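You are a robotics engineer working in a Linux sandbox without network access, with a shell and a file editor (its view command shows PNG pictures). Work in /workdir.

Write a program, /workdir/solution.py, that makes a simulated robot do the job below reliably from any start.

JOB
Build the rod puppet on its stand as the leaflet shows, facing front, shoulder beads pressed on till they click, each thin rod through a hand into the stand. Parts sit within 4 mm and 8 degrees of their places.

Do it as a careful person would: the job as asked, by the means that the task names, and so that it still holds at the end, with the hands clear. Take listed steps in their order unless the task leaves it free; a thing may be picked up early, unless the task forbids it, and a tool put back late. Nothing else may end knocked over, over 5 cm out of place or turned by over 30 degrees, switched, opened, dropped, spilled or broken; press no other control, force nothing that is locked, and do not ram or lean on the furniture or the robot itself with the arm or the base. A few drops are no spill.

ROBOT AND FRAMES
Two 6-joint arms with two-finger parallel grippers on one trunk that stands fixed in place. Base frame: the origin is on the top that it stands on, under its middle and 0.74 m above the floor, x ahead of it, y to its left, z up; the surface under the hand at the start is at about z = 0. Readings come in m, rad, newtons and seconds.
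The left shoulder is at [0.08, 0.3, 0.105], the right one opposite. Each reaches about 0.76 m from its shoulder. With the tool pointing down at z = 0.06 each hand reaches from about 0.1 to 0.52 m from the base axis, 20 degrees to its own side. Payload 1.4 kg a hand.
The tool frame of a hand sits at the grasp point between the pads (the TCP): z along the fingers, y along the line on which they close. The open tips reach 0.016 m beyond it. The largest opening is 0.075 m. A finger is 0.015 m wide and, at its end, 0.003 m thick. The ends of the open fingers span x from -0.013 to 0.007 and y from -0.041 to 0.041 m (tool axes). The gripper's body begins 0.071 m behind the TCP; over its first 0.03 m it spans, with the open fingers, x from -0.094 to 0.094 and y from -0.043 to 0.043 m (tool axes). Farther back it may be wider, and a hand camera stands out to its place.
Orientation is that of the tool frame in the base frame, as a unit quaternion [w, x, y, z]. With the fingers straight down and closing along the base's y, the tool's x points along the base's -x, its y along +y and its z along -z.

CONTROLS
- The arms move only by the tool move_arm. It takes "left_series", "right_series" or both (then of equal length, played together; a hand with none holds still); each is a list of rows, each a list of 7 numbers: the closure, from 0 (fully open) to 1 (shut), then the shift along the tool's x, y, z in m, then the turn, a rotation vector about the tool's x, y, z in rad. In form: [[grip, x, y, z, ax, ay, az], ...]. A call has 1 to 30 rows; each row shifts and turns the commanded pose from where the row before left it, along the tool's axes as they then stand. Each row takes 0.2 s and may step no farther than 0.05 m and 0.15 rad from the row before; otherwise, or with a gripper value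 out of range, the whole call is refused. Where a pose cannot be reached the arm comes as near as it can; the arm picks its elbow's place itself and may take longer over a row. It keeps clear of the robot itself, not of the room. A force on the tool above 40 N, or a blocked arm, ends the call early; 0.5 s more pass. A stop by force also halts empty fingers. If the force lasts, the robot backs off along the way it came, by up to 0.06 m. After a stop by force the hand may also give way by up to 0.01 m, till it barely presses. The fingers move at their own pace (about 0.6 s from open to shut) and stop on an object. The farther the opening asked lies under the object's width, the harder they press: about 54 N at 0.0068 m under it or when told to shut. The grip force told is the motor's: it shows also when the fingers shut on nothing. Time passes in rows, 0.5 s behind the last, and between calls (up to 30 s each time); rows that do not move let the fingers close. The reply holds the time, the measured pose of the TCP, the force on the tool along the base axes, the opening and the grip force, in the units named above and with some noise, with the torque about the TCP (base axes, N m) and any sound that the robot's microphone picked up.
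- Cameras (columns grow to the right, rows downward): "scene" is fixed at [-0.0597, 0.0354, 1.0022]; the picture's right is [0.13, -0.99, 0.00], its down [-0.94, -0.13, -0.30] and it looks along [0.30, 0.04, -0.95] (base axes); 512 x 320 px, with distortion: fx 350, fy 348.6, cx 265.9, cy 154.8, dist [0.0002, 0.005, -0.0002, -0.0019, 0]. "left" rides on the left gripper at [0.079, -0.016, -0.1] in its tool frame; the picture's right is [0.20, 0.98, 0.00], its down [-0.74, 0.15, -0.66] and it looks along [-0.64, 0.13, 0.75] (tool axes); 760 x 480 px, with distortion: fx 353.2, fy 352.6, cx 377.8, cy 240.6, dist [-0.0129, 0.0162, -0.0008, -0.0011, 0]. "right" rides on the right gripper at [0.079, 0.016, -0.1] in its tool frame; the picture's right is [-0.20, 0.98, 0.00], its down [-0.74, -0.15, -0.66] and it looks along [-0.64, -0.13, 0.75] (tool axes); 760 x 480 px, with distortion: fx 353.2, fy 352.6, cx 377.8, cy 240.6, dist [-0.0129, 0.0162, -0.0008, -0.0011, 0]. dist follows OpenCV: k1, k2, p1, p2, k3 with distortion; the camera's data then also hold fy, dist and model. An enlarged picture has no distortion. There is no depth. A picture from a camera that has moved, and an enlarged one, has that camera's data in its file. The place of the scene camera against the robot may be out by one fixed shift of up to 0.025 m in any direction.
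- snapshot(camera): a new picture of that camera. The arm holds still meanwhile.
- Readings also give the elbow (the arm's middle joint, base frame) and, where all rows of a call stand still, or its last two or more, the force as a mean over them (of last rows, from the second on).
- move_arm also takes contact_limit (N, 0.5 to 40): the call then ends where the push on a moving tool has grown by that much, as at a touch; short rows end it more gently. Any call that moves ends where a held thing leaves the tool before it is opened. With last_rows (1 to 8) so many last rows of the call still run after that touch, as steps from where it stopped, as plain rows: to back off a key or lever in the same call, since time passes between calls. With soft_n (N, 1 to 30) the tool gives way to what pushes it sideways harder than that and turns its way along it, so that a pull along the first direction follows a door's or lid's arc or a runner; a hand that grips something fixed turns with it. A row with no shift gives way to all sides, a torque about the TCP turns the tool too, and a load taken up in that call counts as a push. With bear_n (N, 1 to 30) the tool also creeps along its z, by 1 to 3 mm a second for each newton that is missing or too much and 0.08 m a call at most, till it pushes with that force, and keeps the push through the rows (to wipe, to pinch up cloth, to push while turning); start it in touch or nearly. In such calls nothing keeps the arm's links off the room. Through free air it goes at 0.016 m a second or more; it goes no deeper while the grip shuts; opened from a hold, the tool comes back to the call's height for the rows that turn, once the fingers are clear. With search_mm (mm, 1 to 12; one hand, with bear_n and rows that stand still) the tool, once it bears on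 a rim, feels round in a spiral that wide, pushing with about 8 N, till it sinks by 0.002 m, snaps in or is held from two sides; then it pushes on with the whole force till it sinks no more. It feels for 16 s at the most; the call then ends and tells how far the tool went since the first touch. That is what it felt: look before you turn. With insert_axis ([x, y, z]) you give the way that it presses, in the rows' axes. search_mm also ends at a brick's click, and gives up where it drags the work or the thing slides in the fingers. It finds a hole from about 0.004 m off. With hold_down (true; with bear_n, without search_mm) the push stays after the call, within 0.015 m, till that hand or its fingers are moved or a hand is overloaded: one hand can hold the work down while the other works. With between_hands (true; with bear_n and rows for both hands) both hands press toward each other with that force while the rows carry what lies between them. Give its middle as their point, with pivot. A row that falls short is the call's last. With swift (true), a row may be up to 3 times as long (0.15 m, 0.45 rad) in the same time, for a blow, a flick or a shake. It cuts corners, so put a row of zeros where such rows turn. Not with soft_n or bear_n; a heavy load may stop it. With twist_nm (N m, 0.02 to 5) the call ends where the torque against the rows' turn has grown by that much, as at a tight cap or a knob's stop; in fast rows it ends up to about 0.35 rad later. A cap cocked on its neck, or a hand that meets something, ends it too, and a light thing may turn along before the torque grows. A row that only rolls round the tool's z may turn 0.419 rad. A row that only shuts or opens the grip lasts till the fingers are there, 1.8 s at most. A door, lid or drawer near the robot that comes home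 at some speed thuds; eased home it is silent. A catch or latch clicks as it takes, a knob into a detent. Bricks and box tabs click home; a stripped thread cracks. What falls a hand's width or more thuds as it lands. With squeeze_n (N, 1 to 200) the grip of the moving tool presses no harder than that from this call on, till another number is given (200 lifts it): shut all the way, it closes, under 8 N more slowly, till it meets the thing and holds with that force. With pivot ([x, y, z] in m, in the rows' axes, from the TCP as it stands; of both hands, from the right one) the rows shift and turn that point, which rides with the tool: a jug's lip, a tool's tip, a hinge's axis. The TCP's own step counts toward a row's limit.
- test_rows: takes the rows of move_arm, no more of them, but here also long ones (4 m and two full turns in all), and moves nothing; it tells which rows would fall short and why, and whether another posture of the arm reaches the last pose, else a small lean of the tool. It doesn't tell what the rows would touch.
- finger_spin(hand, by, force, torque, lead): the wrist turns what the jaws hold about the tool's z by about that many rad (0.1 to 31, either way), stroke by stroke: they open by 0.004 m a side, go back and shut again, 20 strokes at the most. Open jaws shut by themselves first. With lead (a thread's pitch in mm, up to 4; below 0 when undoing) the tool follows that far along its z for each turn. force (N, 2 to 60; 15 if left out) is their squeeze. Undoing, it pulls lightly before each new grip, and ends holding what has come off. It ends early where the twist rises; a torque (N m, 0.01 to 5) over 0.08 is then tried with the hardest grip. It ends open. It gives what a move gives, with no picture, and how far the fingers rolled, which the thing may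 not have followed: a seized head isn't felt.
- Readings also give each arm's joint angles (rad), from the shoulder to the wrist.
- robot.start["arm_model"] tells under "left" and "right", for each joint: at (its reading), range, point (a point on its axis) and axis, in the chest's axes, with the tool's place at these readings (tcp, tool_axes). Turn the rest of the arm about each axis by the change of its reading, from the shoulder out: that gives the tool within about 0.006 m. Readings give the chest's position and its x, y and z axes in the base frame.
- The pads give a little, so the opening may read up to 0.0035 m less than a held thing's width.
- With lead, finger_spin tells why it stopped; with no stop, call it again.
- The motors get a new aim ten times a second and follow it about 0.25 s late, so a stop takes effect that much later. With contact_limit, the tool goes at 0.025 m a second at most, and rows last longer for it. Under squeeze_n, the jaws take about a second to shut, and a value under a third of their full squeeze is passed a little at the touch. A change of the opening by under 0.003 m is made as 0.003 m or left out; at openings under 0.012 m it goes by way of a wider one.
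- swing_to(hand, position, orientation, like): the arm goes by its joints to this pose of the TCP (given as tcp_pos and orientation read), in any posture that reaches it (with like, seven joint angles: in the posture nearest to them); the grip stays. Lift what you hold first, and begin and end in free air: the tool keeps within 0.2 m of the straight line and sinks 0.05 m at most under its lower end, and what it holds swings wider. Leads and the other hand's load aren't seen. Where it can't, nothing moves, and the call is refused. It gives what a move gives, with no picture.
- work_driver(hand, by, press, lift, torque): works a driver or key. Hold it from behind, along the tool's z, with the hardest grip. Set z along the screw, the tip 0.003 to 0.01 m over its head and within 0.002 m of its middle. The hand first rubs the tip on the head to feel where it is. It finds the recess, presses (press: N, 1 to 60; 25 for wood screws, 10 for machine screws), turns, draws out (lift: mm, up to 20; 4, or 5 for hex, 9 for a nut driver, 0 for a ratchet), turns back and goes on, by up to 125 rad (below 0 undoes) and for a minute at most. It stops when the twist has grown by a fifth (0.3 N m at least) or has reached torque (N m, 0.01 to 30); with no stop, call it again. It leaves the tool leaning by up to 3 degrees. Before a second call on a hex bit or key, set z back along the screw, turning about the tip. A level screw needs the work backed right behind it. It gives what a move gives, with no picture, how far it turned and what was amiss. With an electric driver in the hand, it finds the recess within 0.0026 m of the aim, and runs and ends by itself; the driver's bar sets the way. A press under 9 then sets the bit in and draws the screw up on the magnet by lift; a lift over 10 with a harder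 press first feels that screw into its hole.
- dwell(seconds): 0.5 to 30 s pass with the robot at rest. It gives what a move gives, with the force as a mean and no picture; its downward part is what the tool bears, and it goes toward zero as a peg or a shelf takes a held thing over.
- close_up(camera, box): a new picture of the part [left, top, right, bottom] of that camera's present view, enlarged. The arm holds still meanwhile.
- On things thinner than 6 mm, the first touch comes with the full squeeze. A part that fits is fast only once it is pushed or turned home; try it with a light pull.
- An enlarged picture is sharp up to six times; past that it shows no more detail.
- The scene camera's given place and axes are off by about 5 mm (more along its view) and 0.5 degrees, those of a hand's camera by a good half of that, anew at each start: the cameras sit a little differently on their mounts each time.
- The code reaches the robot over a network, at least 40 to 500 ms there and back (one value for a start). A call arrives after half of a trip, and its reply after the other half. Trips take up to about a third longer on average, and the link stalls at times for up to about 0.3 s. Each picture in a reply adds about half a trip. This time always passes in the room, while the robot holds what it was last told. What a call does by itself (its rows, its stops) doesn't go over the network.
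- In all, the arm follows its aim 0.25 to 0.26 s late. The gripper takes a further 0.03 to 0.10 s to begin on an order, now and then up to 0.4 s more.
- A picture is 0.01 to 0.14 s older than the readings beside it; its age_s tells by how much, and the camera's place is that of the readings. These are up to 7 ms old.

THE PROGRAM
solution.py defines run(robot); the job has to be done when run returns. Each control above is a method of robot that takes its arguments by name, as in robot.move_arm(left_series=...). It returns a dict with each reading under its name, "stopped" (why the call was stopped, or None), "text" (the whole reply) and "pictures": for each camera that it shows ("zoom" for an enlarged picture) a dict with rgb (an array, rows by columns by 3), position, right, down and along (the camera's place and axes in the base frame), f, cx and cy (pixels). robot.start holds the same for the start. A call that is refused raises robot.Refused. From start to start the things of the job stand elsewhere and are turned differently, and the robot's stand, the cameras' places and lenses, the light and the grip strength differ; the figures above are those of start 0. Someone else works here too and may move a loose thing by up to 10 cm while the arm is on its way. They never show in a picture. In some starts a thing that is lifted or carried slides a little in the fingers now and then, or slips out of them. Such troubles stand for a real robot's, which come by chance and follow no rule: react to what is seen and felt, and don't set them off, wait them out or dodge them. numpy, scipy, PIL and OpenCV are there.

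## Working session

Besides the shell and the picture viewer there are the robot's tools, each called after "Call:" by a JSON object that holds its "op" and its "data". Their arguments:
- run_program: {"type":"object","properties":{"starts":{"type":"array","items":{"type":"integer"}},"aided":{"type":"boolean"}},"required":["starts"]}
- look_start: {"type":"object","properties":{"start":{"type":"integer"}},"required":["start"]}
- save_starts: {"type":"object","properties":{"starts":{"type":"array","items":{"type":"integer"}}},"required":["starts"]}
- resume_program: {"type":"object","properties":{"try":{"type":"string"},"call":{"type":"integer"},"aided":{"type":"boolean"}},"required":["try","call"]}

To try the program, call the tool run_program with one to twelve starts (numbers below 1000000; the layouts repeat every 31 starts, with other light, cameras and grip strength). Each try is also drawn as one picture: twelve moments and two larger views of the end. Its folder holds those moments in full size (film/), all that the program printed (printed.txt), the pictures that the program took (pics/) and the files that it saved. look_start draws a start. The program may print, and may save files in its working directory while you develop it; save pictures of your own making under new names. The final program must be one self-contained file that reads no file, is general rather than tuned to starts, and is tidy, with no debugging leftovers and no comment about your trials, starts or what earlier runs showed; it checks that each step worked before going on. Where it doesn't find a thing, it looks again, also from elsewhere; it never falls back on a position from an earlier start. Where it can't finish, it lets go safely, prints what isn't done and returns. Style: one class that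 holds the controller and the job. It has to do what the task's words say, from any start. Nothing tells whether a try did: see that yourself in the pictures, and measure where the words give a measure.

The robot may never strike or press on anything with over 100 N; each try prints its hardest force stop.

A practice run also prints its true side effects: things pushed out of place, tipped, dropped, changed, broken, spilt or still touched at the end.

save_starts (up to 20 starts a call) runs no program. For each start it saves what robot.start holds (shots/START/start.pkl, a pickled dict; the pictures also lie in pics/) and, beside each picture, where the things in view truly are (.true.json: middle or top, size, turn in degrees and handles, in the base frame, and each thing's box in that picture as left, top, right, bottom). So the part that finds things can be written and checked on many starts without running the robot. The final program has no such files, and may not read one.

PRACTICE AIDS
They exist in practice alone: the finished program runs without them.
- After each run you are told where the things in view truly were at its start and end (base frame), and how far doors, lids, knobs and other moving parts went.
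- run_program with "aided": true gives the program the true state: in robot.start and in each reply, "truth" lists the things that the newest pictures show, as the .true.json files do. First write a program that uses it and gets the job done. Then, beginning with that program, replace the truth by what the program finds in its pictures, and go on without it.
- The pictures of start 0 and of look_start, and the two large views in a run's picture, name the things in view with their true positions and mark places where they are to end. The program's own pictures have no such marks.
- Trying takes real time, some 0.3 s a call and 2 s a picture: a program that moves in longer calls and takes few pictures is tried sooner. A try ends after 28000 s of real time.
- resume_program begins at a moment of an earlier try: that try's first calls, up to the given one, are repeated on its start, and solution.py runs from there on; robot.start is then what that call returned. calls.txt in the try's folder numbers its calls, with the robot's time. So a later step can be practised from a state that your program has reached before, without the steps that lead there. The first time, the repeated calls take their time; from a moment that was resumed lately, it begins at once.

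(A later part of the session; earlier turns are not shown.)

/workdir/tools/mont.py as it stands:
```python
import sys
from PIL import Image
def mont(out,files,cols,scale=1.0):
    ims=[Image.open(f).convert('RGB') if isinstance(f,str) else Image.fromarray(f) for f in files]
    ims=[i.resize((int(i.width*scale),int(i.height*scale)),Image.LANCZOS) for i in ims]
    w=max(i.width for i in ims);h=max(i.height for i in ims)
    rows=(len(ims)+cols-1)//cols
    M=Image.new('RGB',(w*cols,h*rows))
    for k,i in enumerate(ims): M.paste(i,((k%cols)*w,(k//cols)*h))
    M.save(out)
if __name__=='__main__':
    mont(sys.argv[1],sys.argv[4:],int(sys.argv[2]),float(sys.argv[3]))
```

```bash
cd /workdir; cat runs/004*/printed.txt; ls runs/004*/pics | wc -l; head -5 runs/004*/calls.txt; df -h .
```

```text
/workdir/runs/004_start0
start 0.0 [0.3973, 0.294, 0.1197] [-0.003, -0.002, 1.0, -0.005] [0.01, 0.433, 0.0, 1.318, 1.396, 1.56, 0.014] [0.5, -1.3, -0.3] None
zero 0.8 [0.3973, 0.2938, 0.1197] [-0.003, -0.002, 1.0, -0.005] [0.01, 0.433, 0.0, 1.318, 1.396, 1.56, 0.014] [0.3, 0.3, 0.5] None
t: 0.8
left_tcp_pos: [0.3973, 0.2938, 0.1197]
left_orientation: [-0.003, -0.002, 1.0, -0.005]
left_contact_force: [0.3, 0.3, 0.5]
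left_mean force: [0.43, 0.0, 0.0]
left_ft_torque: [0.04, 0.01, 0.01]
left_opening: 0.0752
left_gripper_force: 0.1
left_joint angles: [0.01, 0.433, 0.0, 1.318, 1.396, 1.56, 0.014]
left_elbow: [0.1908, 0.2992, 0.3449]
right_tcp_pos: [0.3975, -0.2946, 0.1259]
right_orientation: [-0.003, 0.004, 1.0, 0.005]
right_contact_force: [1.0, 0.9, -1.0]
right_mean force: [-0.05, -0.08, -0.05]
right_ft_torque: [-0.01, 0.01, -0.01]
right_opening: 0.0752
right_gripper_force: 0.1
right_joint angles: [0.009, 0.436, 0.0, 1.288, 1.422, 1.56, 0.016]
right_elbow: [0.1919, -0.2991, 0.344]
left joints allow a turn about the tool's z of: [2.094, -2.094]
chest position: [-0.0001, -0.0, 0.105]
chest axes: [[1.0, 0.0, 0.0], [0.0, 1.0, 0.0], [0.0, 0.0, 1.0]] [] 0.625903844833374
zero 1.6 [0.3973, 0.2938, 0.1197] [-0.003, -0.002, 1.0, -0.005] [0.01, 0.433, 0.0, 1.318, 1.396, 1.56, 0.014] [0.5, -0.5, -0.9] None
up 2.9 [0.365, 0.2943, 0.1567] [0.003, -0.002, 1.0, -0.006] [0.01, 0.304, 0.0, 1.347, 1.485, 1.56, 0.014] [6.1, -1.3, 3.4] None
zero 3.7 [0.3631, 0.2942, 0.1569] [-0.002, -0.002, 1.0, -0.005] [0.01, 0.304, 0.0, 1.349, 1.492, 1.56, 0.014] [5.4, 0.0, 1.9] None
zero 4.5 [0.3631, 0.2942, 0.1569] [-0.002, -0.002, 1.0, -0.005] [0.01, 0.302, 0.0, 1.349, 1.492, 1.56, 0.014] [5.1, -0.2, 2.4] None
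ax0 1 5.2 [0.3605, 0.2942, 0.1563] [-0.005, -0.001, 1.0, -0.005] [0.01, 0.297, 0.0, 1.36, 1.492, 1.56, 0.014] [6.7, 0.2, 2.3] None
ax0 1 6.0 [0.3584, 0.294, 0.1564] [-0.005, -0.002, 1.0, -0.005] [0.01, 0.29, 0.0, 1.37, 1.492, 1.56, 0.014] [7.3, -0.4, 1.9] None
ax0 1 6.8 [0.3555, 0.2941, 0.1561] [-0.006, -0.002, 1.0, -0.005] [0.01, 0.281, 0.0, 1.381, 1.492, 1.56, 0.014] [6.8, 0.5, 2.9] None
ax0 1 7.5 [0.3535, 0.2942, 0.1566] [-0.007, -0.002, 1.0, -0.005] [0.01, 0.272, 0.0, 1.391, 1.492, 1.56, 0.014] [6.7, 0.2, 2.2] None
ax0 1 8.3 [0.3508, 0.2945, 0.1569] [-0.008, -0.002, 1.0, -0.005] [0.01, 0.264, 0.0, 1.401, 1.492, 1.56, 0.014] [4.6, -0.3, 2.6] None
ax0 1 9.1 [0.3491, 0.2941, 0.1573] [-0.008, -0.001, 1.0, -0.005] [0.012, 0.258, 0.0, 1.408, 1.492, 1.559, 0.014] [6.0, 0.0, 3.1] None
ax0 -1 9.9 [0.349, 0.2941, 0.1572] [-0.008, -0.001, 1.0, -0.005] [0.012, 0.258, 0.0, 1.408, 1.491, 1.559, 0.014] [4.8, 0.3, 1.9] None
ax0 -1 10.6 [0.3489, 0.2943, 0.1572] [-0.009, -0.001, 1.0, -0.005] [0.012, 0.258, 0.0, 1.408, 1.492, 1.56, 0.014] [0.2, 0.3, -0.4] None
ax0 -1 11.4 [0.3489, 0.2945, 0.1572] [-0.009, -0.002, 1.0, -0.005] [0.01, 0.258, 0.0, 1.408, 1.492, 1.56, 0.014] [-1.9, 0.6, -1.5] None
ax0 -1 12.3 [0.3495, 0.2942, 0.1577] [-0.008, -0.001, 1.0, -0.005] [0.012, 0.258, 0.0, 1.405, 1.492, 1.56, 0.014] [-4.4, 0.0, -2.6] None
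ax0 -1 13.0 [0.352, 0.2943, 0.1599] [-0.002, -0.002, 1.0, -0.005] [0.01, 0.26, 0.0, 1.393, 1.492, 1.56, 0.014] [-6.2, 0.0, -4.3] None
ax0 -1 13.8 [0.3546, 0.2941, 0.16] [0.0, -0.001, 1.0, -0.005] [0.012, 0.269, 0.0, 1.381, 1.494, 1.56, 0.014] [-6.9, -0.8, -5.1] None
ax1 1 14.6 [0.3551, 0.2951, 0.1601] [0.0, -0.003, 1.0, -0.005] [0.009, 0.269, 0.0, 1.381, 1.494, 1.56, 0.014] [-4.9, -0.9, -3.1] None
ax1 1 15.4 [0.3552, 0.2955, 0.1602] [0.0, -0.003, 1.0, -0.005] [0.007, 0.269, 0.0, 1.379, 1.494, 1.56, 0.012] [-4.1, -1.3, -3.7] None
ax1 1 16.2 [0.355, 0.2971, 0.1601] [-0.001, -0.004, 1.0, -0.005] [0.002, 0.269, 0.0, 1.379, 1.494, 1.56, 0.009] [-6.9, -0.6, -3.5] None
ax1 1 17.0 [0.3551, 0.2997, 0.1601] [-0.001, -0.004, 1.0, -0.005] [-0.005, 0.269, 0.0, 1.379, 1.494, 1.56, 0.002] [-5.7, -1.1, -3.6] None
ax1 1 17.8 [0.355, 0.3012, 0.1604] [-0.001, -0.004, 1.0, -0.005] [-0.01, 0.271, 0.0, 1.379, 1.494, 1.56, -0.003] [-6.2, -0.5, -4.0] None
ax1 1 18.5 [0.355, 0.3038, 0.1604] [-0.001, -0.004, 1.0, -0.005] [-0.017, 0.271, 0.0, 1.377, 1.496, 1.56, -0.01] [-5.6, -0.9, -3.5] None
ax1 -1 19.3 [0.355, 0.3037, 0.1605] [0.0, -0.004, 1.0, -0.005] [-0.017, 0.271, 0.0, 1.377, 1.496, 1.56, -0.01] [-5.1, -0.4, -2.8] None
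ax1 -1 20.1 [0.3551, 0.3032, 0.1604] [0.0, -0.002, 1.0, -0.005] [-0.016, 0.271, 0.0, 1.377, 1.494, 1.56, -0.01] [-4.8, -0.3, -2.6] None
ax1 -1 20.9 [0.3553, 0.3023, 0.1604] [0.0, -0.001, 1.0, -0.005] [-0.012, 0.271, 0.0, 1.377, 1.496, 1.56, -0.01] [-6.1, 0.7, -4.4] None
ax1 -1 21.6 [0.3551, 0.3012, 0.1603] [0.0, -0.001, 1.0, -0.005] [-0.01, 0.271, 0.0, 1.377, 1.496, 1.56, -0.009] [-5.8, 1.2, -3.7] None
ax1 -1 22.4 [0.3551, 0.2993, 0.1606] [-0.001, 0.0, 1.0, -0.005] [-0.003, 0.271, 0.0, 1.377, 1.496, 1.56, -0.003] [-5.7, 0.8, -3.9] None
ax1 -1 23.2 [0.3553, 0.297, 0.1603] [0.0, 0.0, 1.0, -0.005] [0.003, 0.271, 0.0, 1.377, 1.496, 1.56, 0.003] [-5.7, 1.2, -4.1] None
ax2 1 23.9 [0.3555, 0.2968, 0.1603] [0.0, -0.001, 1.0, -0.005] [0.003, 0.271, 0.0, 1.377, 1.494, 1.56, 0.005] [-5.4, 1.0, -1.3] None
ax2 1 24.7 [0.3557, 0.2966, 0.1603] [0.001, -0.001, 1.0, -0.005] [0.003, 0.271, 0.0, 1.377, 1.492, 1.56, 0.005] [-1.6, 0.2, 1.2] None
ax2 1 25.5 [0.3564, 0.2965, 0.16] [0.002, -0.001, 1.0, -0.006] [0.005, 0.271, 0.0, 1.377, 1.491, 1.56, 0.005] [0.5, 0.6, 3.3] None
ax2 1 26.2 [0.3566, 0.2966, 0.1578] [0.002, -0.001, 1.0, -0.005] [0.005, 0.271, 0.0, 1.386, 1.482, 1.56, 0.005] [2.3, 1.4, 2.6] None
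ax2 1 27.0 [0.3572, 0.2965, 0.1557] [0.003, -0.001, 1.0, -0.005] [0.005, 0.271, 0.0, 1.395, 1.471, 1.56, 0.005] [0.7, 1.4, 2.4] None
ax2 1 27.9 [0.3572, 0.2964, 0.1535] [0.002, -0.001, 1.0, -0.005] [0.005, 0.271, 0.0, 1.405, 1.463, 1.56, 0.005] [2.3, 1.1, 2.9] None
ax2 -1 28.6 [0.3573, 0.2963, 0.1532] [0.002, -0.001, 1.0, -0.005] [0.005, 0.271, 0.0, 1.405, 1.463, 1.56, 0.005] [-1.6, 0.7, 0.1] None
ax2 -1 29.4 [0.3571, 0.2963, 0.1533] [0.001, -0.001, 1.0, -0.005] [0.005, 0.271, 0.0, 1.405, 1.464, 1.56, 0.005] [-2.8, 1.9, -0.9] None
ax2 -1 30.2 [0.3562, 0.2964, 0.1533] [-0.001, -0.001, 1.0, -0.005] [0.005, 0.271, 0.0, 1.405, 1.468, 1.56, 0.005] [-4.8, 0.2, -2.1] None
ax2 -1 30.9 [0.3556, 0.2964, 0.1548] [-0.002, -0.001, 1.0, -0.005] [0.005, 0.271, 0.0, 1.4, 1.475, 1.56, 0.005] [-6.0, 1.2, -2.5] None
ax2 -1 31.7 [0.3557, 0.2961, 0.1571] [-0.001, -0.001, 1.0, -0.005] [0.005, 0.271, 0.0, 1.389, 1.482, 1.56, 0.007] [-5.4, 0.6, -4.0] None
ax2 -1 32.5 [0.3554, 0.2963, 0.1585] [-0.001, -0.001, 1.0, -0.005] [0.005, 0.271, 0.0, 1.382, 1.489, 1.56, 0.007] [-6.4, 1.1, -4.5] None
27.883084535598755
left hand would fall short: row 1 (row 1: joint 4 at its end (1 is at the shoulder); short by 0.142 m and 0.0 rad; no clear posture reaches the last pose from here)
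swing 33.7 [0.3399, 0.2982, 0.3078] [0.384, -0.001, 0.923, -0.005] [0.0, -0.311, 0.0, 1.475, 1.189, 1.562, 0.005] [-1.4, 0.8, 2.7] None
t: 33.7
left_tcp_pos: [0.3399, 0.2982, 0.3078]
left_orientation: [0.384, -0.001, 0.923, -0.005]
left_contact_force: [-1.4, 0.8, 2.7]
left_ft_torque: [-0.03, 0.09, -0.02]
left_opening: 0.0752
left_gripper_force: 0.0
left_joint angles: [0.0, -0.311, 0.0, 1.475, 1.189, 1.562, 0.005]
left_elbow: [-0.0011, 0.3001, 0.356]
right_tcp_pos: [0.3975, -0.2947, 0.1259]
right_orientation: [-0.003, 0.004, 1.0, 0.005]
right_contact_force: [-0.8, -0.6, -0.4]
right_ft_torque: [0.02, -0.01, 0.01]
right_opening: 0.0752
right_gripper_force: 0.1
right_joint angles: [0.009, 0.436, 0.0, 1.288, 1.422, 1.56, 0.016]
right_elbow: [0.1919, -0.2991, 0.344]
chest position: [-0.0001, -0.0, 0.105]
chest axes: [[1.0, 0.0001, 0.0], [-0.0001, 1.0, 0.0], [0.0, 0.0, 1.0]]
zero 34.5 [0.3463, 0.2986, 0.3028] [0.382, -0.001, 0.924, -0.004] [0.0, -0.297, 0.0, 1.487, 1.168, 1.562, 0.005] [0.0, 0.4, 3.4] None
t: 36.0
left_tcp_pos: [0.3464, 0.2986, 0.3026]
left_orientation: [0.382, -0.001, 0.924, -0.004]
left_contact_force: [0.3, 0.3, 3.2]
left_mean force: [0.12, 0.45, 2.69]
left_ft_torque: [-0.07, 0.09, -0.01]
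left_opening: 0.0752
left_gripper_force: 0.0
left_joint angles: [0.0, -0.297, 0.0, 1.489, 1.168, 1.562, 0.005]
left_elbow: [0.0031, 0.3, 0.3569]
right_tcp_pos: [0.3975, -0.2948, 0.1259]
right_orientation: [-0.003, 0.004, 1.0, 0.005]
right_contact_force: [-0.9, 0.7, -0.7]
right_mean force: [0.05, 0.02, 0.0]
right_ft_torque: [0.03, -0.02, 0.02]
right_opening: 0.0752
right_gripper_force: 0.0
right_joint angles: [0.009, 0.436, 0.0, 1.288, 1.422, 1.56, 0.016]
right_elbow: [0.1919, -0.2991, 0.344]
chest position: [-0.0001, -0.0, 0.105]
chest axes: [[1.0, 0.0, 0.0], [0.0, 1.0, 0.0], [0.0, 0.0, 1.0]] 1.0230934619903564
taken ['stopped', 'text', 'taken', 'pictures'] 2.6402699947357178
2.39 times; it has an f, cx and cy of its own (479, 760, 3) 3.691179037094116
1.99 times; it has an f, cx and cy of its own (320, 512, 3) 4.579654216766357
12
1 0.8 s move_arm
2 1.6 s move_arm
3 2.9 s move_arm
4 3.7 s move_arm
5 4.5 s move_arm
Filesystem      Size  Used Avail Use% Mounted on
/dev/vda        252G  1.4G   80G   2% /
```

```bash
cd /workdir; cat > tools/lib.py <<'E'
import numpy as np, pickle, cv2
from scipy.spatial.transform import Rotation as Rot
SIDE={'left':1,'right':-1}
L1,L2,BEND,L3,L4,OFF=0.264,0.25224,0.24017,0.0743,0.1660,0.0440
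def pose(R,p):
    T=np.eye(4);T[:3,:3]=R;T[:3,3]=p;return T
def inv(T): return pose(T[:3,:3].T,-T[:3,:3].T@T[:3,3])
def rot(v): return Rot.from_rotvec(v).as_matrix()
def ap(T,P): return np.asarray(P)@T[:3,:3].T+T[:3,3]
def twist(T): return np.r_[T[:3,3],Rot.from_matrix(T[:3,:3]).as_rotvec()]
def untwist(v): return pose(rot(v[3:]),v[:3])
def toolR(psi,th):
    z=np.array([np.sin(th)*np.cos(psi),np.sin(th)*np.sin(psi),-np.cos(th)]);x=np.array([np.cos(th)*np.cos(psi),np.cos(th)*np.sin(psi),np.sin(th)])
    return np.c_[x,np.cross(z,x),z]
# own joints: azimuth, shoulder, elbow, pitch, yaw, roll
def own(side,j):
    s=SIDE[side]; return np.array([-s*j[0],j[1],j[3],j[4],s*(j[5]-np.pi/2),-s*j[6]])
def theirs(side,q):
    s=SIDE[side]; return [-s*q[0],q[1],0,q[2],q[3],s*q[4]+np.pi/2,-s*q[5]]
def fk(side,q):
    Z=rot([0,0,q[0]]); d=lambda a:np.array([np.sin(a),0,np.cos(a)])
    a2=q[1]+q[2]-BEND;a3=q[1]+q[2]+q[3]
    W=np.array([0.02,0,0])+L1*d(q[1])+L2*d(a2)+L3*d(a3)
    R=rot([0,a3,0])@rot([-q[4],0,0])@rot([0,0,q[5]])
    return pose(Z@R,np.array([0.06,0.3*SIDE[side],0.105])+Z@(W+R@[OFF,0,L4]))
LO=np.array([-2.5,-1.53,0.04,-1.53,-1.53,-2.05]);HI=np.array([2.5,2.05,3.05,1.53,1.53,2.05])
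def ik(side,T):
    W=T[:3,3]-T[:3,:3]@[OFF,0,L4]-[0.06,0.3*SIDE[side],0.105]
    az=np.arctan2(W[1],W[0]);R=rot([0,0,-az])@T[:3,:3]
    a3=np.arctan2(R[0,2],R[2,2])%(2*np.pi);yaw=np.arcsin(R[1,2]);roll=np.arctan2(R[1,0],R[1,1])
    r=np.hypot(W[0],W[1])-0.02-L3*np.sin(a3);h=W[2]-L3*np.cos(a3)
    c=(r*r+h*h-L1*L1-L2*L2)/(2*L1*L2)
    if abs(c)>1: return np.full(6,np.nan)
    e=np.arccos(c);sh=np.arctan2(r,h)-np.arctan2(L2*np.sin(e),L1+L2*c)
    return np.array([az,sh,e+BEND,a3-sh-e-BEND,yaw,roll])
def ok(q,m=0.05): return bool(np.all(q>LO+m)&np.all(q<HI-m))
def read(r,side):
    w,x,y,z=r[side+'_orientation'];return pose(Rot.from_quat([x,y,z,w]).as_matrix(),r[side+'_tcp_pos'])
def campose(p): return pose(Rot.from_matrix(np.c_[p['right'],p['down'],p['along']]).as_matrix(),p['position'])
def swing(robot,side,q):
    T=fk(side,q);x,y,z,w=Rot.from_matrix(T[:3,:3]).as_quat()
    return robot.swing_to(hand=side,position=T[:3,3].tolist(),orientation=[w,x,y,z],like=[float(v) for v in theirs(side,q)])
def project(p,C,P):
    X=ap(inv(C),P);x=X[...,0]/X[...,2];y=X[...,1]/X[...,2]
    if 'dist' in p:
        k1,k2,p1,p2,k3=p['dist'];r=x*x+y*y;g=1+r*(k1+r*(k2+r*k3))
        x,y=x*g+2*p1*x*y+p2*(r+2*x*x),y*g+p1*(r+2*y*y)+2*p2*x*y
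    return np.stack([p['f']*x+p['cx'],p.get('fy',p['f'])*y+p['cy']],-1)
def rays(p,uv):
    uv=np.asarray(uv,float);x0=(uv[...,0]-p['cx'])/p['f'];y0=(uv[...,1]-p['cy'])/p.get('fy',p['f']);x,y=x0,y0
    if 'dist' in p:
        k1,k2,p1,p2,k3=p['dist']
        for _ in range(8):
            r=x*x+y*y;g=1+r*(k1+r*(k2+r*k3))
            x,y=(x0-2*p1*x*y-p2*(r+2*x*x))/g,(y0-p1*(r+2*y*y)-2*p2*x*y)/g
    return np.stack([x,y,np.ones_like(x)],-1)
def onplane(p,C,uv,z=0):
    d=rays(p,uv)@C[:3,:3].T; return C[:3,3]+d*((z-C[2,3])/d[...,2])[...,None]
E
cat > tmp/k.py <<'E'
import sys;sys.path.insert(0,'tools')
from lib import *
np.set_printoptions(precision=4,suppress=True,linewidth=200)
for s in (0,1,2,5):
  st=pickle.load(open(f'shots/{s}/start.pkl','rb'))
  for side in SIDE:
    T=read(st,side);q=own(side,st[side+'_joint angles'])
    print(twist(inv(T)@fk(side,q)),ik(side,T)-q,twist(inv(T)@campose(st['pictures'][side])))
for z in (0.01,0.12,0.2,0.24,0.28):
  print('z',z)
  for th in (0,15,25,35,45,55,70):
    o=[]
    for d in (0.15,0.2,0.25,0.3,0.35,0.4,0.45,0.5,0.55):
        g=[a for a in range(0,181,5) if ok(ik('left',pose(toolR(np.radians(a),np.radians(th)),[0.06+d,0.3,z])),0.08)]
        o.append(f'{d}:{min(g):3d}-{max(g):3d}' if g else f'{d}:       ')
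    print('  ',th,' '.join(o))
E
python3 tmp/k.py
```

```text
[ 0.0001  0.0002 -0.      0.0007 -0.0005 -0.    ] [-0.0009  0.0008 -0.001   0.0007  0.0007 -0.0009] [ 0.078  -0.0159 -0.1008 -0.5976 -0.4876  1.3028]
[-0.0002  0.0004 -0.0002 -0.0007 -0.0015  0.001 ] [-0.0007  0.0006  0.0003  0.0006 -0.0007 -0.0017] [ 0.0787  0.0154 -0.1002 -0.5144 -0.6322  1.6904]
[-0.0001  0.0001  0.0004  0.0007  0.0005 -0.002 ] [-0.0009 -0.0009 -0.0003  0.0006  0.0007  0.0011] [ 0.0799 -0.0164 -0.1009 -0.5991 -0.4888  1.3052]
[-0.0004 -0.      0.     -0.0013 -0.0002 -0.002 ] [-0.0007 -0.0015  0.0014 -0.0009 -0.0008  0.0013] [ 0.0783  0.0171 -0.1006 -0.5148 -0.6324  1.6906]
[-0.0003  0.0002 -0.0002 -0.0002 -0.0004 -0.    ] [-0.0005 -0.001   0.0024 -0.0011 -0.0002 -0.0005] [ 0.0787 -0.0148 -0.1011 -0.5984 -0.4871  1.3034]
[-0.0003  0.0001 -0.0003  0.0009  0.0004 -0.001 ] [-0.0012  0.0008 -0.0001  0.0001  0.0005 -0.0002] [ 0.0775  0.0163 -0.1006 -0.5132 -0.6321  1.6892]
[-0.0002  0.0002 -0.0004 -0.0002 -0.0014 -0.001 ] [-0.0007  0.0006  0.0011 -0.0003 -0.0002  0.0003] [ 0.0799 -0.0165 -0.101  -0.5985 -0.4873  1.3041]
[-0.     -0.0001  0.0006  0.0003  0.0015  0.0031] [ 0.0005 -0.0014 -0.0006  0.0004  0.0003 -0.0026] [ 0.0785  0.0177 -0.1003 -0.513  -0.6322  1.6926]
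z 0.01
   0 0.15: 55-180 0.2: 60-180 0.25: 60-180 0.3: 60-180 0.35: 65-180 0.4: 65-180 0.45: 65-180 0.5: 65- 95 0.55:       
   15 0.15: 40-180 0.2: 45-180 0.25: 50-180 0.3: 55-180 0.35: 55-180 0.4: 60-140 0.45: 60-110 0.5: 60- 90 0.55: 60- 65
   25 0.15: 30-180 0.2: 40-180 0.25: 45-180 0.3: 50-180 0.35: 55-135 0.4: 55-115 0.45: 60-100 0.5: 60- 85 0.55: 60- 70
   35 0.15: 35-180 0.2: 35-180 0.25: 45-165 0.3: 50-135 0.35: 55-115 0.4: 55-105 0.45: 55- 95 0.5: 60- 85 0.55: 60- 70
   45 0.15: 35-180 0.2: 35-155 0.25: 40-130 0.3: 50-115 0.35: 50-105 0.4: 55- 95 0.45: 55- 90 0.5: 60- 80 0.55: 60- 70
   55 0.15: 35-160 0.2: 40-125 0.25: 40-115 0.3: 45-105 0.35: 50- 95 0.4: 55- 90 0.45: 60- 85 0.5: 60- 80 0.55: 60- 70
   70 0.15: 25-115 0.2: 35-100 0.25: 40- 95 0.3: 50- 90 0.35: 55- 85 0.4: 60- 80 0.45: 60- 80 0.5: 65- 75 0.55: 65- 70
z 0.12
   0 0.15: 60-180 0.2: 60-180 0.25: 60-180 0.3: 60-180 0.35: 65-180 0.4: 65- 95 0.45:        0.5:        0.55:       
   15 0.15: 40-120 0.2: 45-135 0.25: 50-125 0.3: 55-115 0.35: 55-100 0.4: 60- 90 0.45: 60- 75 0.5:        0.55:       
   25 0.15: 30- 90 0.2: 40-105 0.25: 45-105 0.3: 50-100 0.35: 55- 95 0.4: 55- 85 0.45: 60- 75 0.5: 60- 65 0.55:       
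   35 0.15: 20- 70 0.2: 35- 95 0.25: 45- 95 0.3: 50- 95 0.35: 55- 90 0.4: 55- 85 0.45: 55- 80 0.5: 60- 70 0.55: 60- 60
   45 0.15: 40- 60 0.2: 30- 85 0.25: 40- 90 0.3: 50- 85 0.35: 50- 85 0.4: 55- 80 0.45: 55- 80 0.5: 60- 70 0.55: 60- 65
   55 0.15: 45- 50 0.2: 25- 75 0.25: 40- 80 0.3: 45- 80 0.35: 50- 80 0.4: 55- 80 0.45: 60- 75 0.5: 60- 75 0.55: 60- 65
   70 0.15: 30- 50 0.2: 25- 65 0.25: 40- 70 0.3: 50- 75 0.35: 55- 75 0.4: 60- 75 0.45: 60- 75 0.5: 65- 70 0.55: 65- 70
z 0.2
   0 0.15:        0.2:        0.25:        0.3:        0.35:        0.4:        0.45:        0.5:        0.55:       
   15 0.15:        0.2:        0.25:        0.3:        0.35:        0.4:        0.45:        0.5:        0.55:       
   25 0.15:        0.2:        0.25: 45- 55 0.3: 50- 65 0.35: 55- 65 0.4: 55- 60 0.45:        0.5:        0.55:       
   35 0.15:        0.2: 35- 40 0.25: 45- 60 0.3: 50- 65 0.35: 55- 70 0.4: 55- 65 0.45: 55- 60 0.5:        0.55:       
   45 0.15:        0.2: 30- 40 0.25: 40- 60 0.3: 50- 65 0.35: 50- 70 0.4: 55- 70 0.45: 55- 65 0.5: 60- 60 0.55:       
   55 0.15:        0.2: 25- 40 0.25: 40- 60 0.3: 45- 65 0.35: 50- 70 0.4: 55- 70 0.45: 60- 70 0.5: 60- 65 0.55: 60- 60
   70 0.15:        0.2: 25- 40 0.25: 40- 55 0.3: 50- 65 0.35: 55- 65 0.4: 60- 70 0.45: 60- 70 0.5: 65- 70 0.55: 65- 65
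z 0.24
   0 0.15:        0.2:        0.25:        0.3:        0.35:        0.4:        0.45:        0.5:        0.55:       
   15 0.15:        0.2:        0.25:        0.3:        0.35:        0.4:        0.45:        0.5:        0.55:       
   25 0.15:        0.2:        0.25:        0.3:        0.35:        0.4:        0.45:        0.5:        0.55:       
   35 0.15:        0.2:        0.25: 45- 45 0.3: 50- 55 0.35: 55- 55 0.4: 55- 55 0.45: 55- 55 0.5:        0.55:       
   45 0.15:        0.2:        0.25: 40- 50 0.3: 50- 55 0.35: 50- 60 0.4: 55- 60 0.45: 55- 60 0.5:        0.55:       
   55 0.15:        0.2: 25- 30 0.25: 40- 50 0.3: 45- 60 0.35: 50- 65 0.4: 55- 65 0.45: 60- 65 0.5: 60- 60 0.55:       
   70 0.15:        0.2: 25- 30 0.25: 40- 50 0.3: 50- 60 0.35: 55- 65 0.4: 60- 65 0.45: 60- 65 0.5: 65- 65 0.55: 65- 65
z 0.28
   0 0.15:        0.2:        0.25:        0.3:        0.35:        0.4:        0.45:        0.5:        0.55:       
   15 0.15:        0.2:        0.25:        0.3:        0.35:        0.4:        0.45:        0.5:        0.55:       
   25 0.15:        0.2:        0.25:        0.3:        0.35:        0.4:        0.45:        0.5:        0.55:       
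   35 0.15:        0.2:        0.25:        0.3:        0.35:        0.4:        0.45:        0.5:        0.55:       
   45 0.15:        0.2:        0.25:        0.3: 50- 50 0.35: 50- 55 0.4: 55- 55 0.45: 55- 55 0.5:        0.55:       
   55 0.15:        0.2:        0.25: 40- 40 0.3: 45- 55 0.35: 50- 60 0.4: 55- 60 0.45: 60- 60 0.5:        0.55:       
   70 0.15:        0.2: 25- 25 0.25: 40- 45 0.3: 50- 55 0.35: 55- 60 0.4: 60- 65 0.45: 60- 65 0.5: 65- 65 0.55:       
```

```bash
cd /workdir; cat > tmp/k.py <<'E'
import sys;sys.path.insert(0,'tools')
from lib import *
for z in (0.01,0.12,0.2,0.24,0.28):
  print('z',z)
  for th in (-10,-20,-30,-40,-50):
    o=[]
    for d in (0.15,0.2,0.25,0.3,0.35,0.4,0.45,0.5,0.55):
        g=[a for a in range(0,181,5) if ok(ik('left',pose(toolR(np.radians(180+a),np.radians(th)),[0.06+d,0.3,z])),0.08)]
        o.append(f'{d}:{min(g):3d}-{max(g):3d}' if g else f'{d}:       ')
    print('  ',th,' '.join(o))
E
python3 tmp/k.py
cat > solution.py <<'E'
import sys;sys.path.insert(0,'/workdir/tools')
from lib import *
def run(robot):
    D=[]
    rng=np.random.default_rng(0)
    def snap(side,r,tag=''):
        p=robot.snapshot(camera=side)['pictures'][side];D.append((tag,side,p,{k:v for k,v in r.items() if k not in('pictures','text')}))
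    def zoom(side,box,tag='',r={}):
        p=robot.close_up(camera=side,box=box)['pictures']['zoom'];D.append((tag,side,p,r))
    for s in ('scene','left','right'): D.append(('start',s,robot.start['pictures'][s],{k:v for k,v in robot.start.items() if k not in('pictures','text')}))
    up=[[0,0,0,-0.02,0,-0.06,0]]*8
    robot.move_arm(left_series=up,right_series=up)
    for s in SIDE: swing(robot,s,np.array([SIDE[s]*1.3,-0.5,1.4,1.3,0,0]))
    robot.dwell(seconds=1)
    snap('scene',{},'map')
    for x in (120,230,340):
        for y in (40,110,180): zoom('scene',[x,y,x+128,y+80],'map')
    for s in SIDE:
        n=0
        swing(robot,s,np.array([0,-0.2,1.4,1.3,0,0]))
        while n<30:
            T=pose(toolR(rng.uniform(-np.pi,np.pi),rng.uniform(-0.6,1.1)),[rng.uniform(0.2,0.36),SIDE[s]*rng.uniform(-0.02,0.3),rng.uniform(0.24,0.28) if s=='right' else rng.uniform(0.16,0.28)])
            if s=='left' and T[2,3]<0.24 and T[1,3]<0.08: continue
            q=ik(s,T)
            if not ok(q,0.04): continue
            if n%2 and T[2,0]<0: continue
            n+=1
            m=q.copy();m[1]-=0.35
            try:
                swing(robot,s,m);swing(robot,s,q)
                r=robot.dwell(seconds=0.7);r['q']=q;snap(s,r,'cal')
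                swing(robot,s,m)
            except robot.Refused as e: print('refused',q,e)
        swing(robot,s,np.array([0,-0.2,1.4,1.3,0,0]))
        swing(robot,s,np.array([SIDE[s]*1.3,-0.5,1.4,1.3,0,0]))
    pickle.dump(D,open('data.pkl','wb'))
E
```

```text
z 0.01
   -10 0.15:  0-115 0.2:  0-115 0.25:  0-115 0.3:  0-115 0.35:  0-110 0.4:  0-110 0.45:  0-110 0.5:  0-105 0.55:       
   -20 0.15:  0-105 0.2:  0-105 0.25:  0-105 0.3:  0-105 0.35:  0-105 0.4:  0-105 0.45:  0-105 0.5:  0- 90 0.55:  0- 30
   -30 0.15:  0- 90 0.2:  0- 95 0.25:  0-100 0.3:  0-100 0.35:  0-100 0.4:  0-100 0.45:  0-100 0.5:  0- 85 0.55:  0- 60
   -40 0.15:  0- 80 0.2:  0- 85 0.25:  0- 90 0.3:  0- 90 0.35:  0- 95 0.4:  0- 95 0.45:  0- 95 0.5:  0- 85 0.55:  0- 70
   -50 0.15: 25- 65 0.2: 20- 75 0.25:  0- 80 0.3:  0- 85 0.35:  0- 85 0.4:  0- 90 0.45:  0- 90 0.5:  0- 80 0.55:  0- 70
z 0.12
   -10 0.15:  0-100 0.2:  0-115 0.25:  0-115 0.3:  0-115 0.35:  0-110 0.4:  0- 90 0.45:        0.5:        0.55:       
   -20 0.15:  0- 85 0.2:  0-100 0.25:  0-105 0.3:  0-105 0.35:  0- 95 0.4:  0- 85 0.45:  0- 65 0.5:  0- 30 0.55:       
   -30 0.15:  0- 75 0.2:  0- 90 0.25:  0- 95 0.3:  0- 95 0.35:  0- 90 0.4:  0- 85 0.45:  0- 75 0.5:  0- 60 0.55:  0- 20
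   -40 0.15:  0- 60 0.2:  0- 80 0.25:  0- 85 0.3:  0- 85 0.35:  0- 85 0.4:  0- 80 0.45:  0- 75 0.5:  0- 65 0.55:  0- 50
   -50 0.15:  0- 50 0.2:  0- 70 0.25:  0- 80 0.3:  0- 80 0.35:  0- 80 0.4:  0- 80 0.45:  0- 75 0.5:  0- 70 0.55:  0- 60
z 0.2
   -10 0.15:        0.2:        0.25:        0.3:        0.35:        0.4:        0.45:        0.5:        0.55:       
   -20 0.15:  0- 15 0.2:  0- 45 0.25:  0- 50 0.3:  0- 55 0.35:  0- 50 0.4:  0- 30 0.45:        0.5:        0.55:       
   -30 0.15:  0- 35 0.2:  0- 50 0.25:  0- 60 0.3:  0- 65 0.35:  0- 60 0.4:  0- 55 0.45:  0- 45 0.5:  0- 10 0.55:       
   -40 0.15:  0- 35 0.2:  0- 50 0.25:  0- 60 0.3:  0- 65 0.35:  0- 65 0.4:  0- 65 0.45:  0- 60 0.5:  0- 45 0.55:  0- 15
   -50 0.15:  0- 30 0.2:  0- 50 0.25:  0- 60 0.3:  0- 65 0.35:  0- 65 0.4:  0- 65 0.45:  0- 65 0.5:  0- 55 0.55:  0- 45
z 0.24
   -10 0.15:        0.2:        0.25:        0.3:        0.35:        0.4:        0.45:        0.5:        0.55:       
   -20 0.15:        0.2:        0.25:        0.3:  0- 10 0.35:        0.4:        0.45:        0.5:        0.55:       
   -30 0.15:  0-  0 0.2:  0- 30 0.25:  0- 40 0.3:  0- 45 0.35:  0- 45 0.4:  0- 35 0.45:  0- 15 0.5:        0.55:       
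   -40 0.15:  0- 25 0.2:  0- 40 0.25:  0- 50 0.3:  0- 55 0.35:  0- 55 0.4:  0- 55 0.45:  0- 45 0.5:  0- 30 0.55:       
   -50 0.15:  0- 25 0.2:  0- 40 0.25:  0- 50 0.3:  0- 60 0.35:  0- 60 0.4:  0- 60 0.45:  0- 55 0.5:  0- 50 0.55:  0- 30
z 0.28
   -10 0.15:        0.2:        0.25:        0.3:        0.35:        0.4:        0.45:        0.5:        0.55:       
   -20 0.15:        0.2:        0.25:        0.3:        0.35:        0.4:        0.45:        0.5:        0.55:       
   -30 0.15:        0.2:        0.25:  0- 10 0.3:  0- 20 0.35:  0- 15 0.4:        0.45:        0.5:        0.55:       
   -40 0.15:  0-  5 0.2:  0- 25 0.25:  0- 35 0.3:  0- 40 0.35:  0- 40 0.4:  0- 40 0.45:  0- 30 0.5:        0.55:       
   -50 0.15:  0- 15 0.2:  0- 35 0.25:  0- 45 0.3:  0- 50 0.35:  0- 50 0.4:  0- 50 0.45:  0- 45 0.5:  0- 35 0.55:       
```

Call:
{"op": "run_program", "data": {"starts": [0,8,13]}}

```text
start 0: the program ran to its end; ended at 302 s after 316 calls; force stops 0; side effects: none; picture: runs/005_start0/film.png
truly, at the start (base frame, m): thick main rod middle [0.392, -0.166, 0.101], turned -99.0 degrees; batik puppet skirt middle [0.185, 0.06, 0.039], turned -83.0 degrees; red sash ring middle [0.247, 0.126, 0.007], turned 142.0 degrees; green puppet torso middle [0.341, 0.271, 0.027], turned -53.0 degrees; blue collar middle [0.241, 0.307, 0.006], turned -45.0 degrees; white-faced puppet head middle [0.334, 0.16, 0.036], turned 126.0 degrees; gold puppet crown middle [0.393, 0.372, 0.021], turned 37.0 degrees; red-cuffed puppet arm middle [0.117, -0.109, 0.054], turned -64.0 degrees; thin hand rod middle [0.379, -0.243, 0.07], turned -99.0 degrees; blue-cuffed puppet arm middle [0.157, -0.192, 0.054], turned -64.0 degrees; thin hand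 rod middle [0.368, -0.312, 0.07], turned -99.0 degrees; red shoulder bead middle [0.26, -0.335, 0.008], turned -99.0 degrees; red shoulder bead middle [0.298, -0.358, 0.008], turned 131.0 degrees; rod holder middle [0.375, -0.239, 0.013], turned -99.0 degrees; red paint tin middle [0.604, -0.388, 0.025], turned -99.0 degrees; white paint tin middle [0.568, -0.449, 0.025], turned -59.0 degrees
truly, at the end (base frame, m): thick main rod middle [0.392, -0.166, 0.101], turned -99.0 degrees; batik puppet skirt middle [0.185, 0.06, 0.039], turned -83.0 degrees; red sash ring middle [0.247, 0.126, 0.007], turned 142.0 degrees; green puppet torso middle [0.341, 0.271, 0.027], turned -53.0 degrees; blue collar middle [0.241, 0.307, 0.006], turned -45.0 degrees; white-faced puppet head middle [0.334, 0.16, 0.036], turned 126.0 degrees; gold puppet crown middle [0.393, 0.372, 0.021], turned 37.0 degrees; red-cuffed puppet arm middle [0.117, -0.109, 0.054], turned -64.0 degrees; thin hand rod middle [0.379, -0.243, 0.07], turned -99.0 degrees; blue-cuffed puppet arm middle [0.157, -0.192, 0.054], turned -64.0 degrees; thin hand rod middle [0.368, -0.312, 0.07], turned -99.0 degrees; red shoulder bead middle [0.26, -0.335, 0.008], turned -99.0 degrees; red shoulder bead middle [0.298, -0.358, 0.008], turned 131.0 degrees
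refused [ 0.63507995 -0.68524116  2.15645735  1.34832313 -0.83978547 -1.99213551] it found no way there; nothing moved

start 8: the program ran to its end; ended at 303 s after 316 calls; force stops 0; side effects: none; picture: runs/005_start8/film.png
truly, at the start (base frame, m): thick main rod middle [0.454, -0.16, 0.101], turned -130.0 degrees; batik puppet skirt middle [0.362, 0.204, 0.039], turned 63.0 degrees; red sash ring middle [0.294, 0.29, 0.007], turned -8.0 degrees; green puppet torso middle [0.178, 0.423, 0.027], turned 67.0 degrees; blue collar middle [0.49, 0.289, 0.006], turned 69.0 degrees; white-faced puppet head middle [0.236, 0.19, 0.036], turned -101.0 degrees; gold puppet crown middle [0.529, 0.484, 0.021], turned -121.0 degrees; red-cuffed puppet arm middle [0.16, -0.111, 0.054], turned -75.0 degrees; thin hand rod middle [0.405, -0.22, 0.07], turned -130.0 degrees; blue-cuffed puppet arm middle [0.183, -0.2, 0.054], turned -76.0 degrees; thin hand rod middle [0.36, -0.274, 0.07], turned -130.0 degrees; red shoulder bead middle [0.269, -0.246, 0.008], turned -103.0 degrees; red shoulder bead middle [0.238, -0.372, 0.008], turned -140.0 degrees; rod holder middle [0.402, -0.215, 0.013], turned -130.0 degrees; white paint tin middle [0.604, -0.414, 0.025], turned -59.0 degrees; red paint tin middle [0.639, -0.353, 0.025], turned -99.0 degrees
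truly, at the end (base frame, m): thick main rod middle [0.454, -0.16, 0.101], turned -130.0 degrees; batik puppet skirt middle [0.362, 0.204, 0.039], turned 63.0 degrees; red sash ring middle [0.294, 0.29, 0.007], turned -8.0 degrees; green puppet torso middle [0.178, 0.423, 0.027], turned 67.0 degrees; blue collar middle [0.49, 0.289, 0.006], turned 69.0 degrees; white-faced puppet head middle [0.236, 0.19, 0.036], turned -101.0 degrees; gold puppet crown middle [0.529, 0.484, 0.021], turned -121.0 degrees; red-cuffed puppet arm middle [0.16, -0.111, 0.054], turned -75.0 degrees; thin hand rod middle [0.405, -0.22, 0.07], turned -130.0 degrees; blue-cuffed puppet arm middle [0.183, -0.2, 0.054], turned -76.0 degrees; thin hand rod middle [0.36, -0.274, 0.07], turned -130.0 degrees; red shoulder bead middle [0.269, -0.246, 0.008], turned -103.0 degrees; red shoulder bead middle [0.238, -0.372, 0.008], turned -140.0 degrees
refused [ 0.63507995 -0.68524116  2.15645735  1.34832313 -0.83978547 -1.99213551] it found no way there; nothing moved

start 13: the program ran to its end; ended at 423 s after 316 calls; force stops 0; side effects: none; picture: runs/005_start13/film.png
truly, at the start (base frame, m): thick main rod middle [0.389, -0.198, 0.101], turned -96.0 degrees; batik puppet skirt middle [0.318, 0.193, 0.039], turned 135.0 degrees; red sash ring middle [0.137, 0.0, 0.007], turned -120.0 degrees; green puppet torso middle [0.208, 0.047, 0.027], turned 67.0 degrees; white-faced puppet head middle [0.408, 0.363, 0.036], turned -65.0 degrees; gold puppet crown middle [0.46, 0.205, 0.021], turned -69.0 degrees; red-cuffed puppet arm middle [0.14, -0.158, 0.054], turned -67.0 degrees; thin hand rod middle [0.382, -0.275, 0.07], turned -96.0 degrees; blue-cuffed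 puppet arm middle [0.175, -0.243, 0.054], turned -68.0 degrees; thin hand rod middle [0.375, -0.345, 0.07], turned -96.0 degrees; red shoulder bead middle [0.186, -0.34, 0.008], turned 101.0 degrees; red shoulder bead middle [0.215, -0.31, 0.008], turned -148.0 degrees; rod holder middle [0.377, -0.272, 0.013], turned -96.0 degrees; red paint tin middle [0.604, -0.388, 0.025], turned -99.0 degrees; arm holder middle [0.166, -0.197, 0.042], turned -68.0 degrees; puppet leaflet middle [0.621, -0.026, 0.133], turned -99.0 degrees
truly, at the end (base frame, m): thick main rod middle [0.389, -0.198, 0.101], turned -96.0 degrees; batik puppet skirt middle [0.318, 0.193, 0.039], turned 135.0 degrees; red sash ring middle [0.137, 0.0, 0.007], turned -120.0 degrees; green puppet torso middle [0.208, 0.047, 0.027], turned 67.0 degrees; blue collar middle [0.286, 0.385, 0.006], turned 17.0 degrees; white-faced puppet head middle [0.408, 0.363, 0.036], turned -65.0 degrees; gold puppet crown middle [0.46, 0.205, 0.021], turned -69.0 degrees; red-cuffed puppet arm middle [0.14, -0.158, 0.054], turned -67.0 degrees; thin hand rod middle [0.382, -0.275, 0.07], turned -96.0 degrees; blue-cuffed puppet arm middle [0.175, -0.243, 0.054], turned -68.0 degrees; thin hand rod middle [0.375, -0.345, 0.07], turned -96.0 degrees; red shoulder bead middle [0.186, -0.34, 0.008], turned 101.0 degrees; red shoulder bead middle [0.215, -0.31, 0.008], turned -148.0 degrees
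refused [ 0.63507995 -0.68524116  2.15645735  1.34832313 -0.83978547 -1.99213551] it found no way there; nothing moved
```

```bash
cd /workdir; ls runs
```

```text
002_start0
003_start5
004_start0
005_start0
005_start13
005_start8
```

```bash
cd /workdir; python3 - <<'E'
import sys;sys.path.insert(0,'tools')
from lib import *
from mont import mont
D=pickle.load(open('runs/005_start0/data.pkl','rb'))
mont('tmp/a.png',[d[2]['rgb'] for d in D if d[0]=='map'][:1]+[d[2]['rgb'] for d in D if d[0]=='cal'][:44:3],4,0.6)
E
python3 tools/mont.py tmp/b.png 3 1 runs/005_start0/film/0[1-9]*.png; python3 -c "
from PIL import Image;print(Image.open('/workdir/tmp/b.png').size)"
```

```text
(1920, 1200)
```

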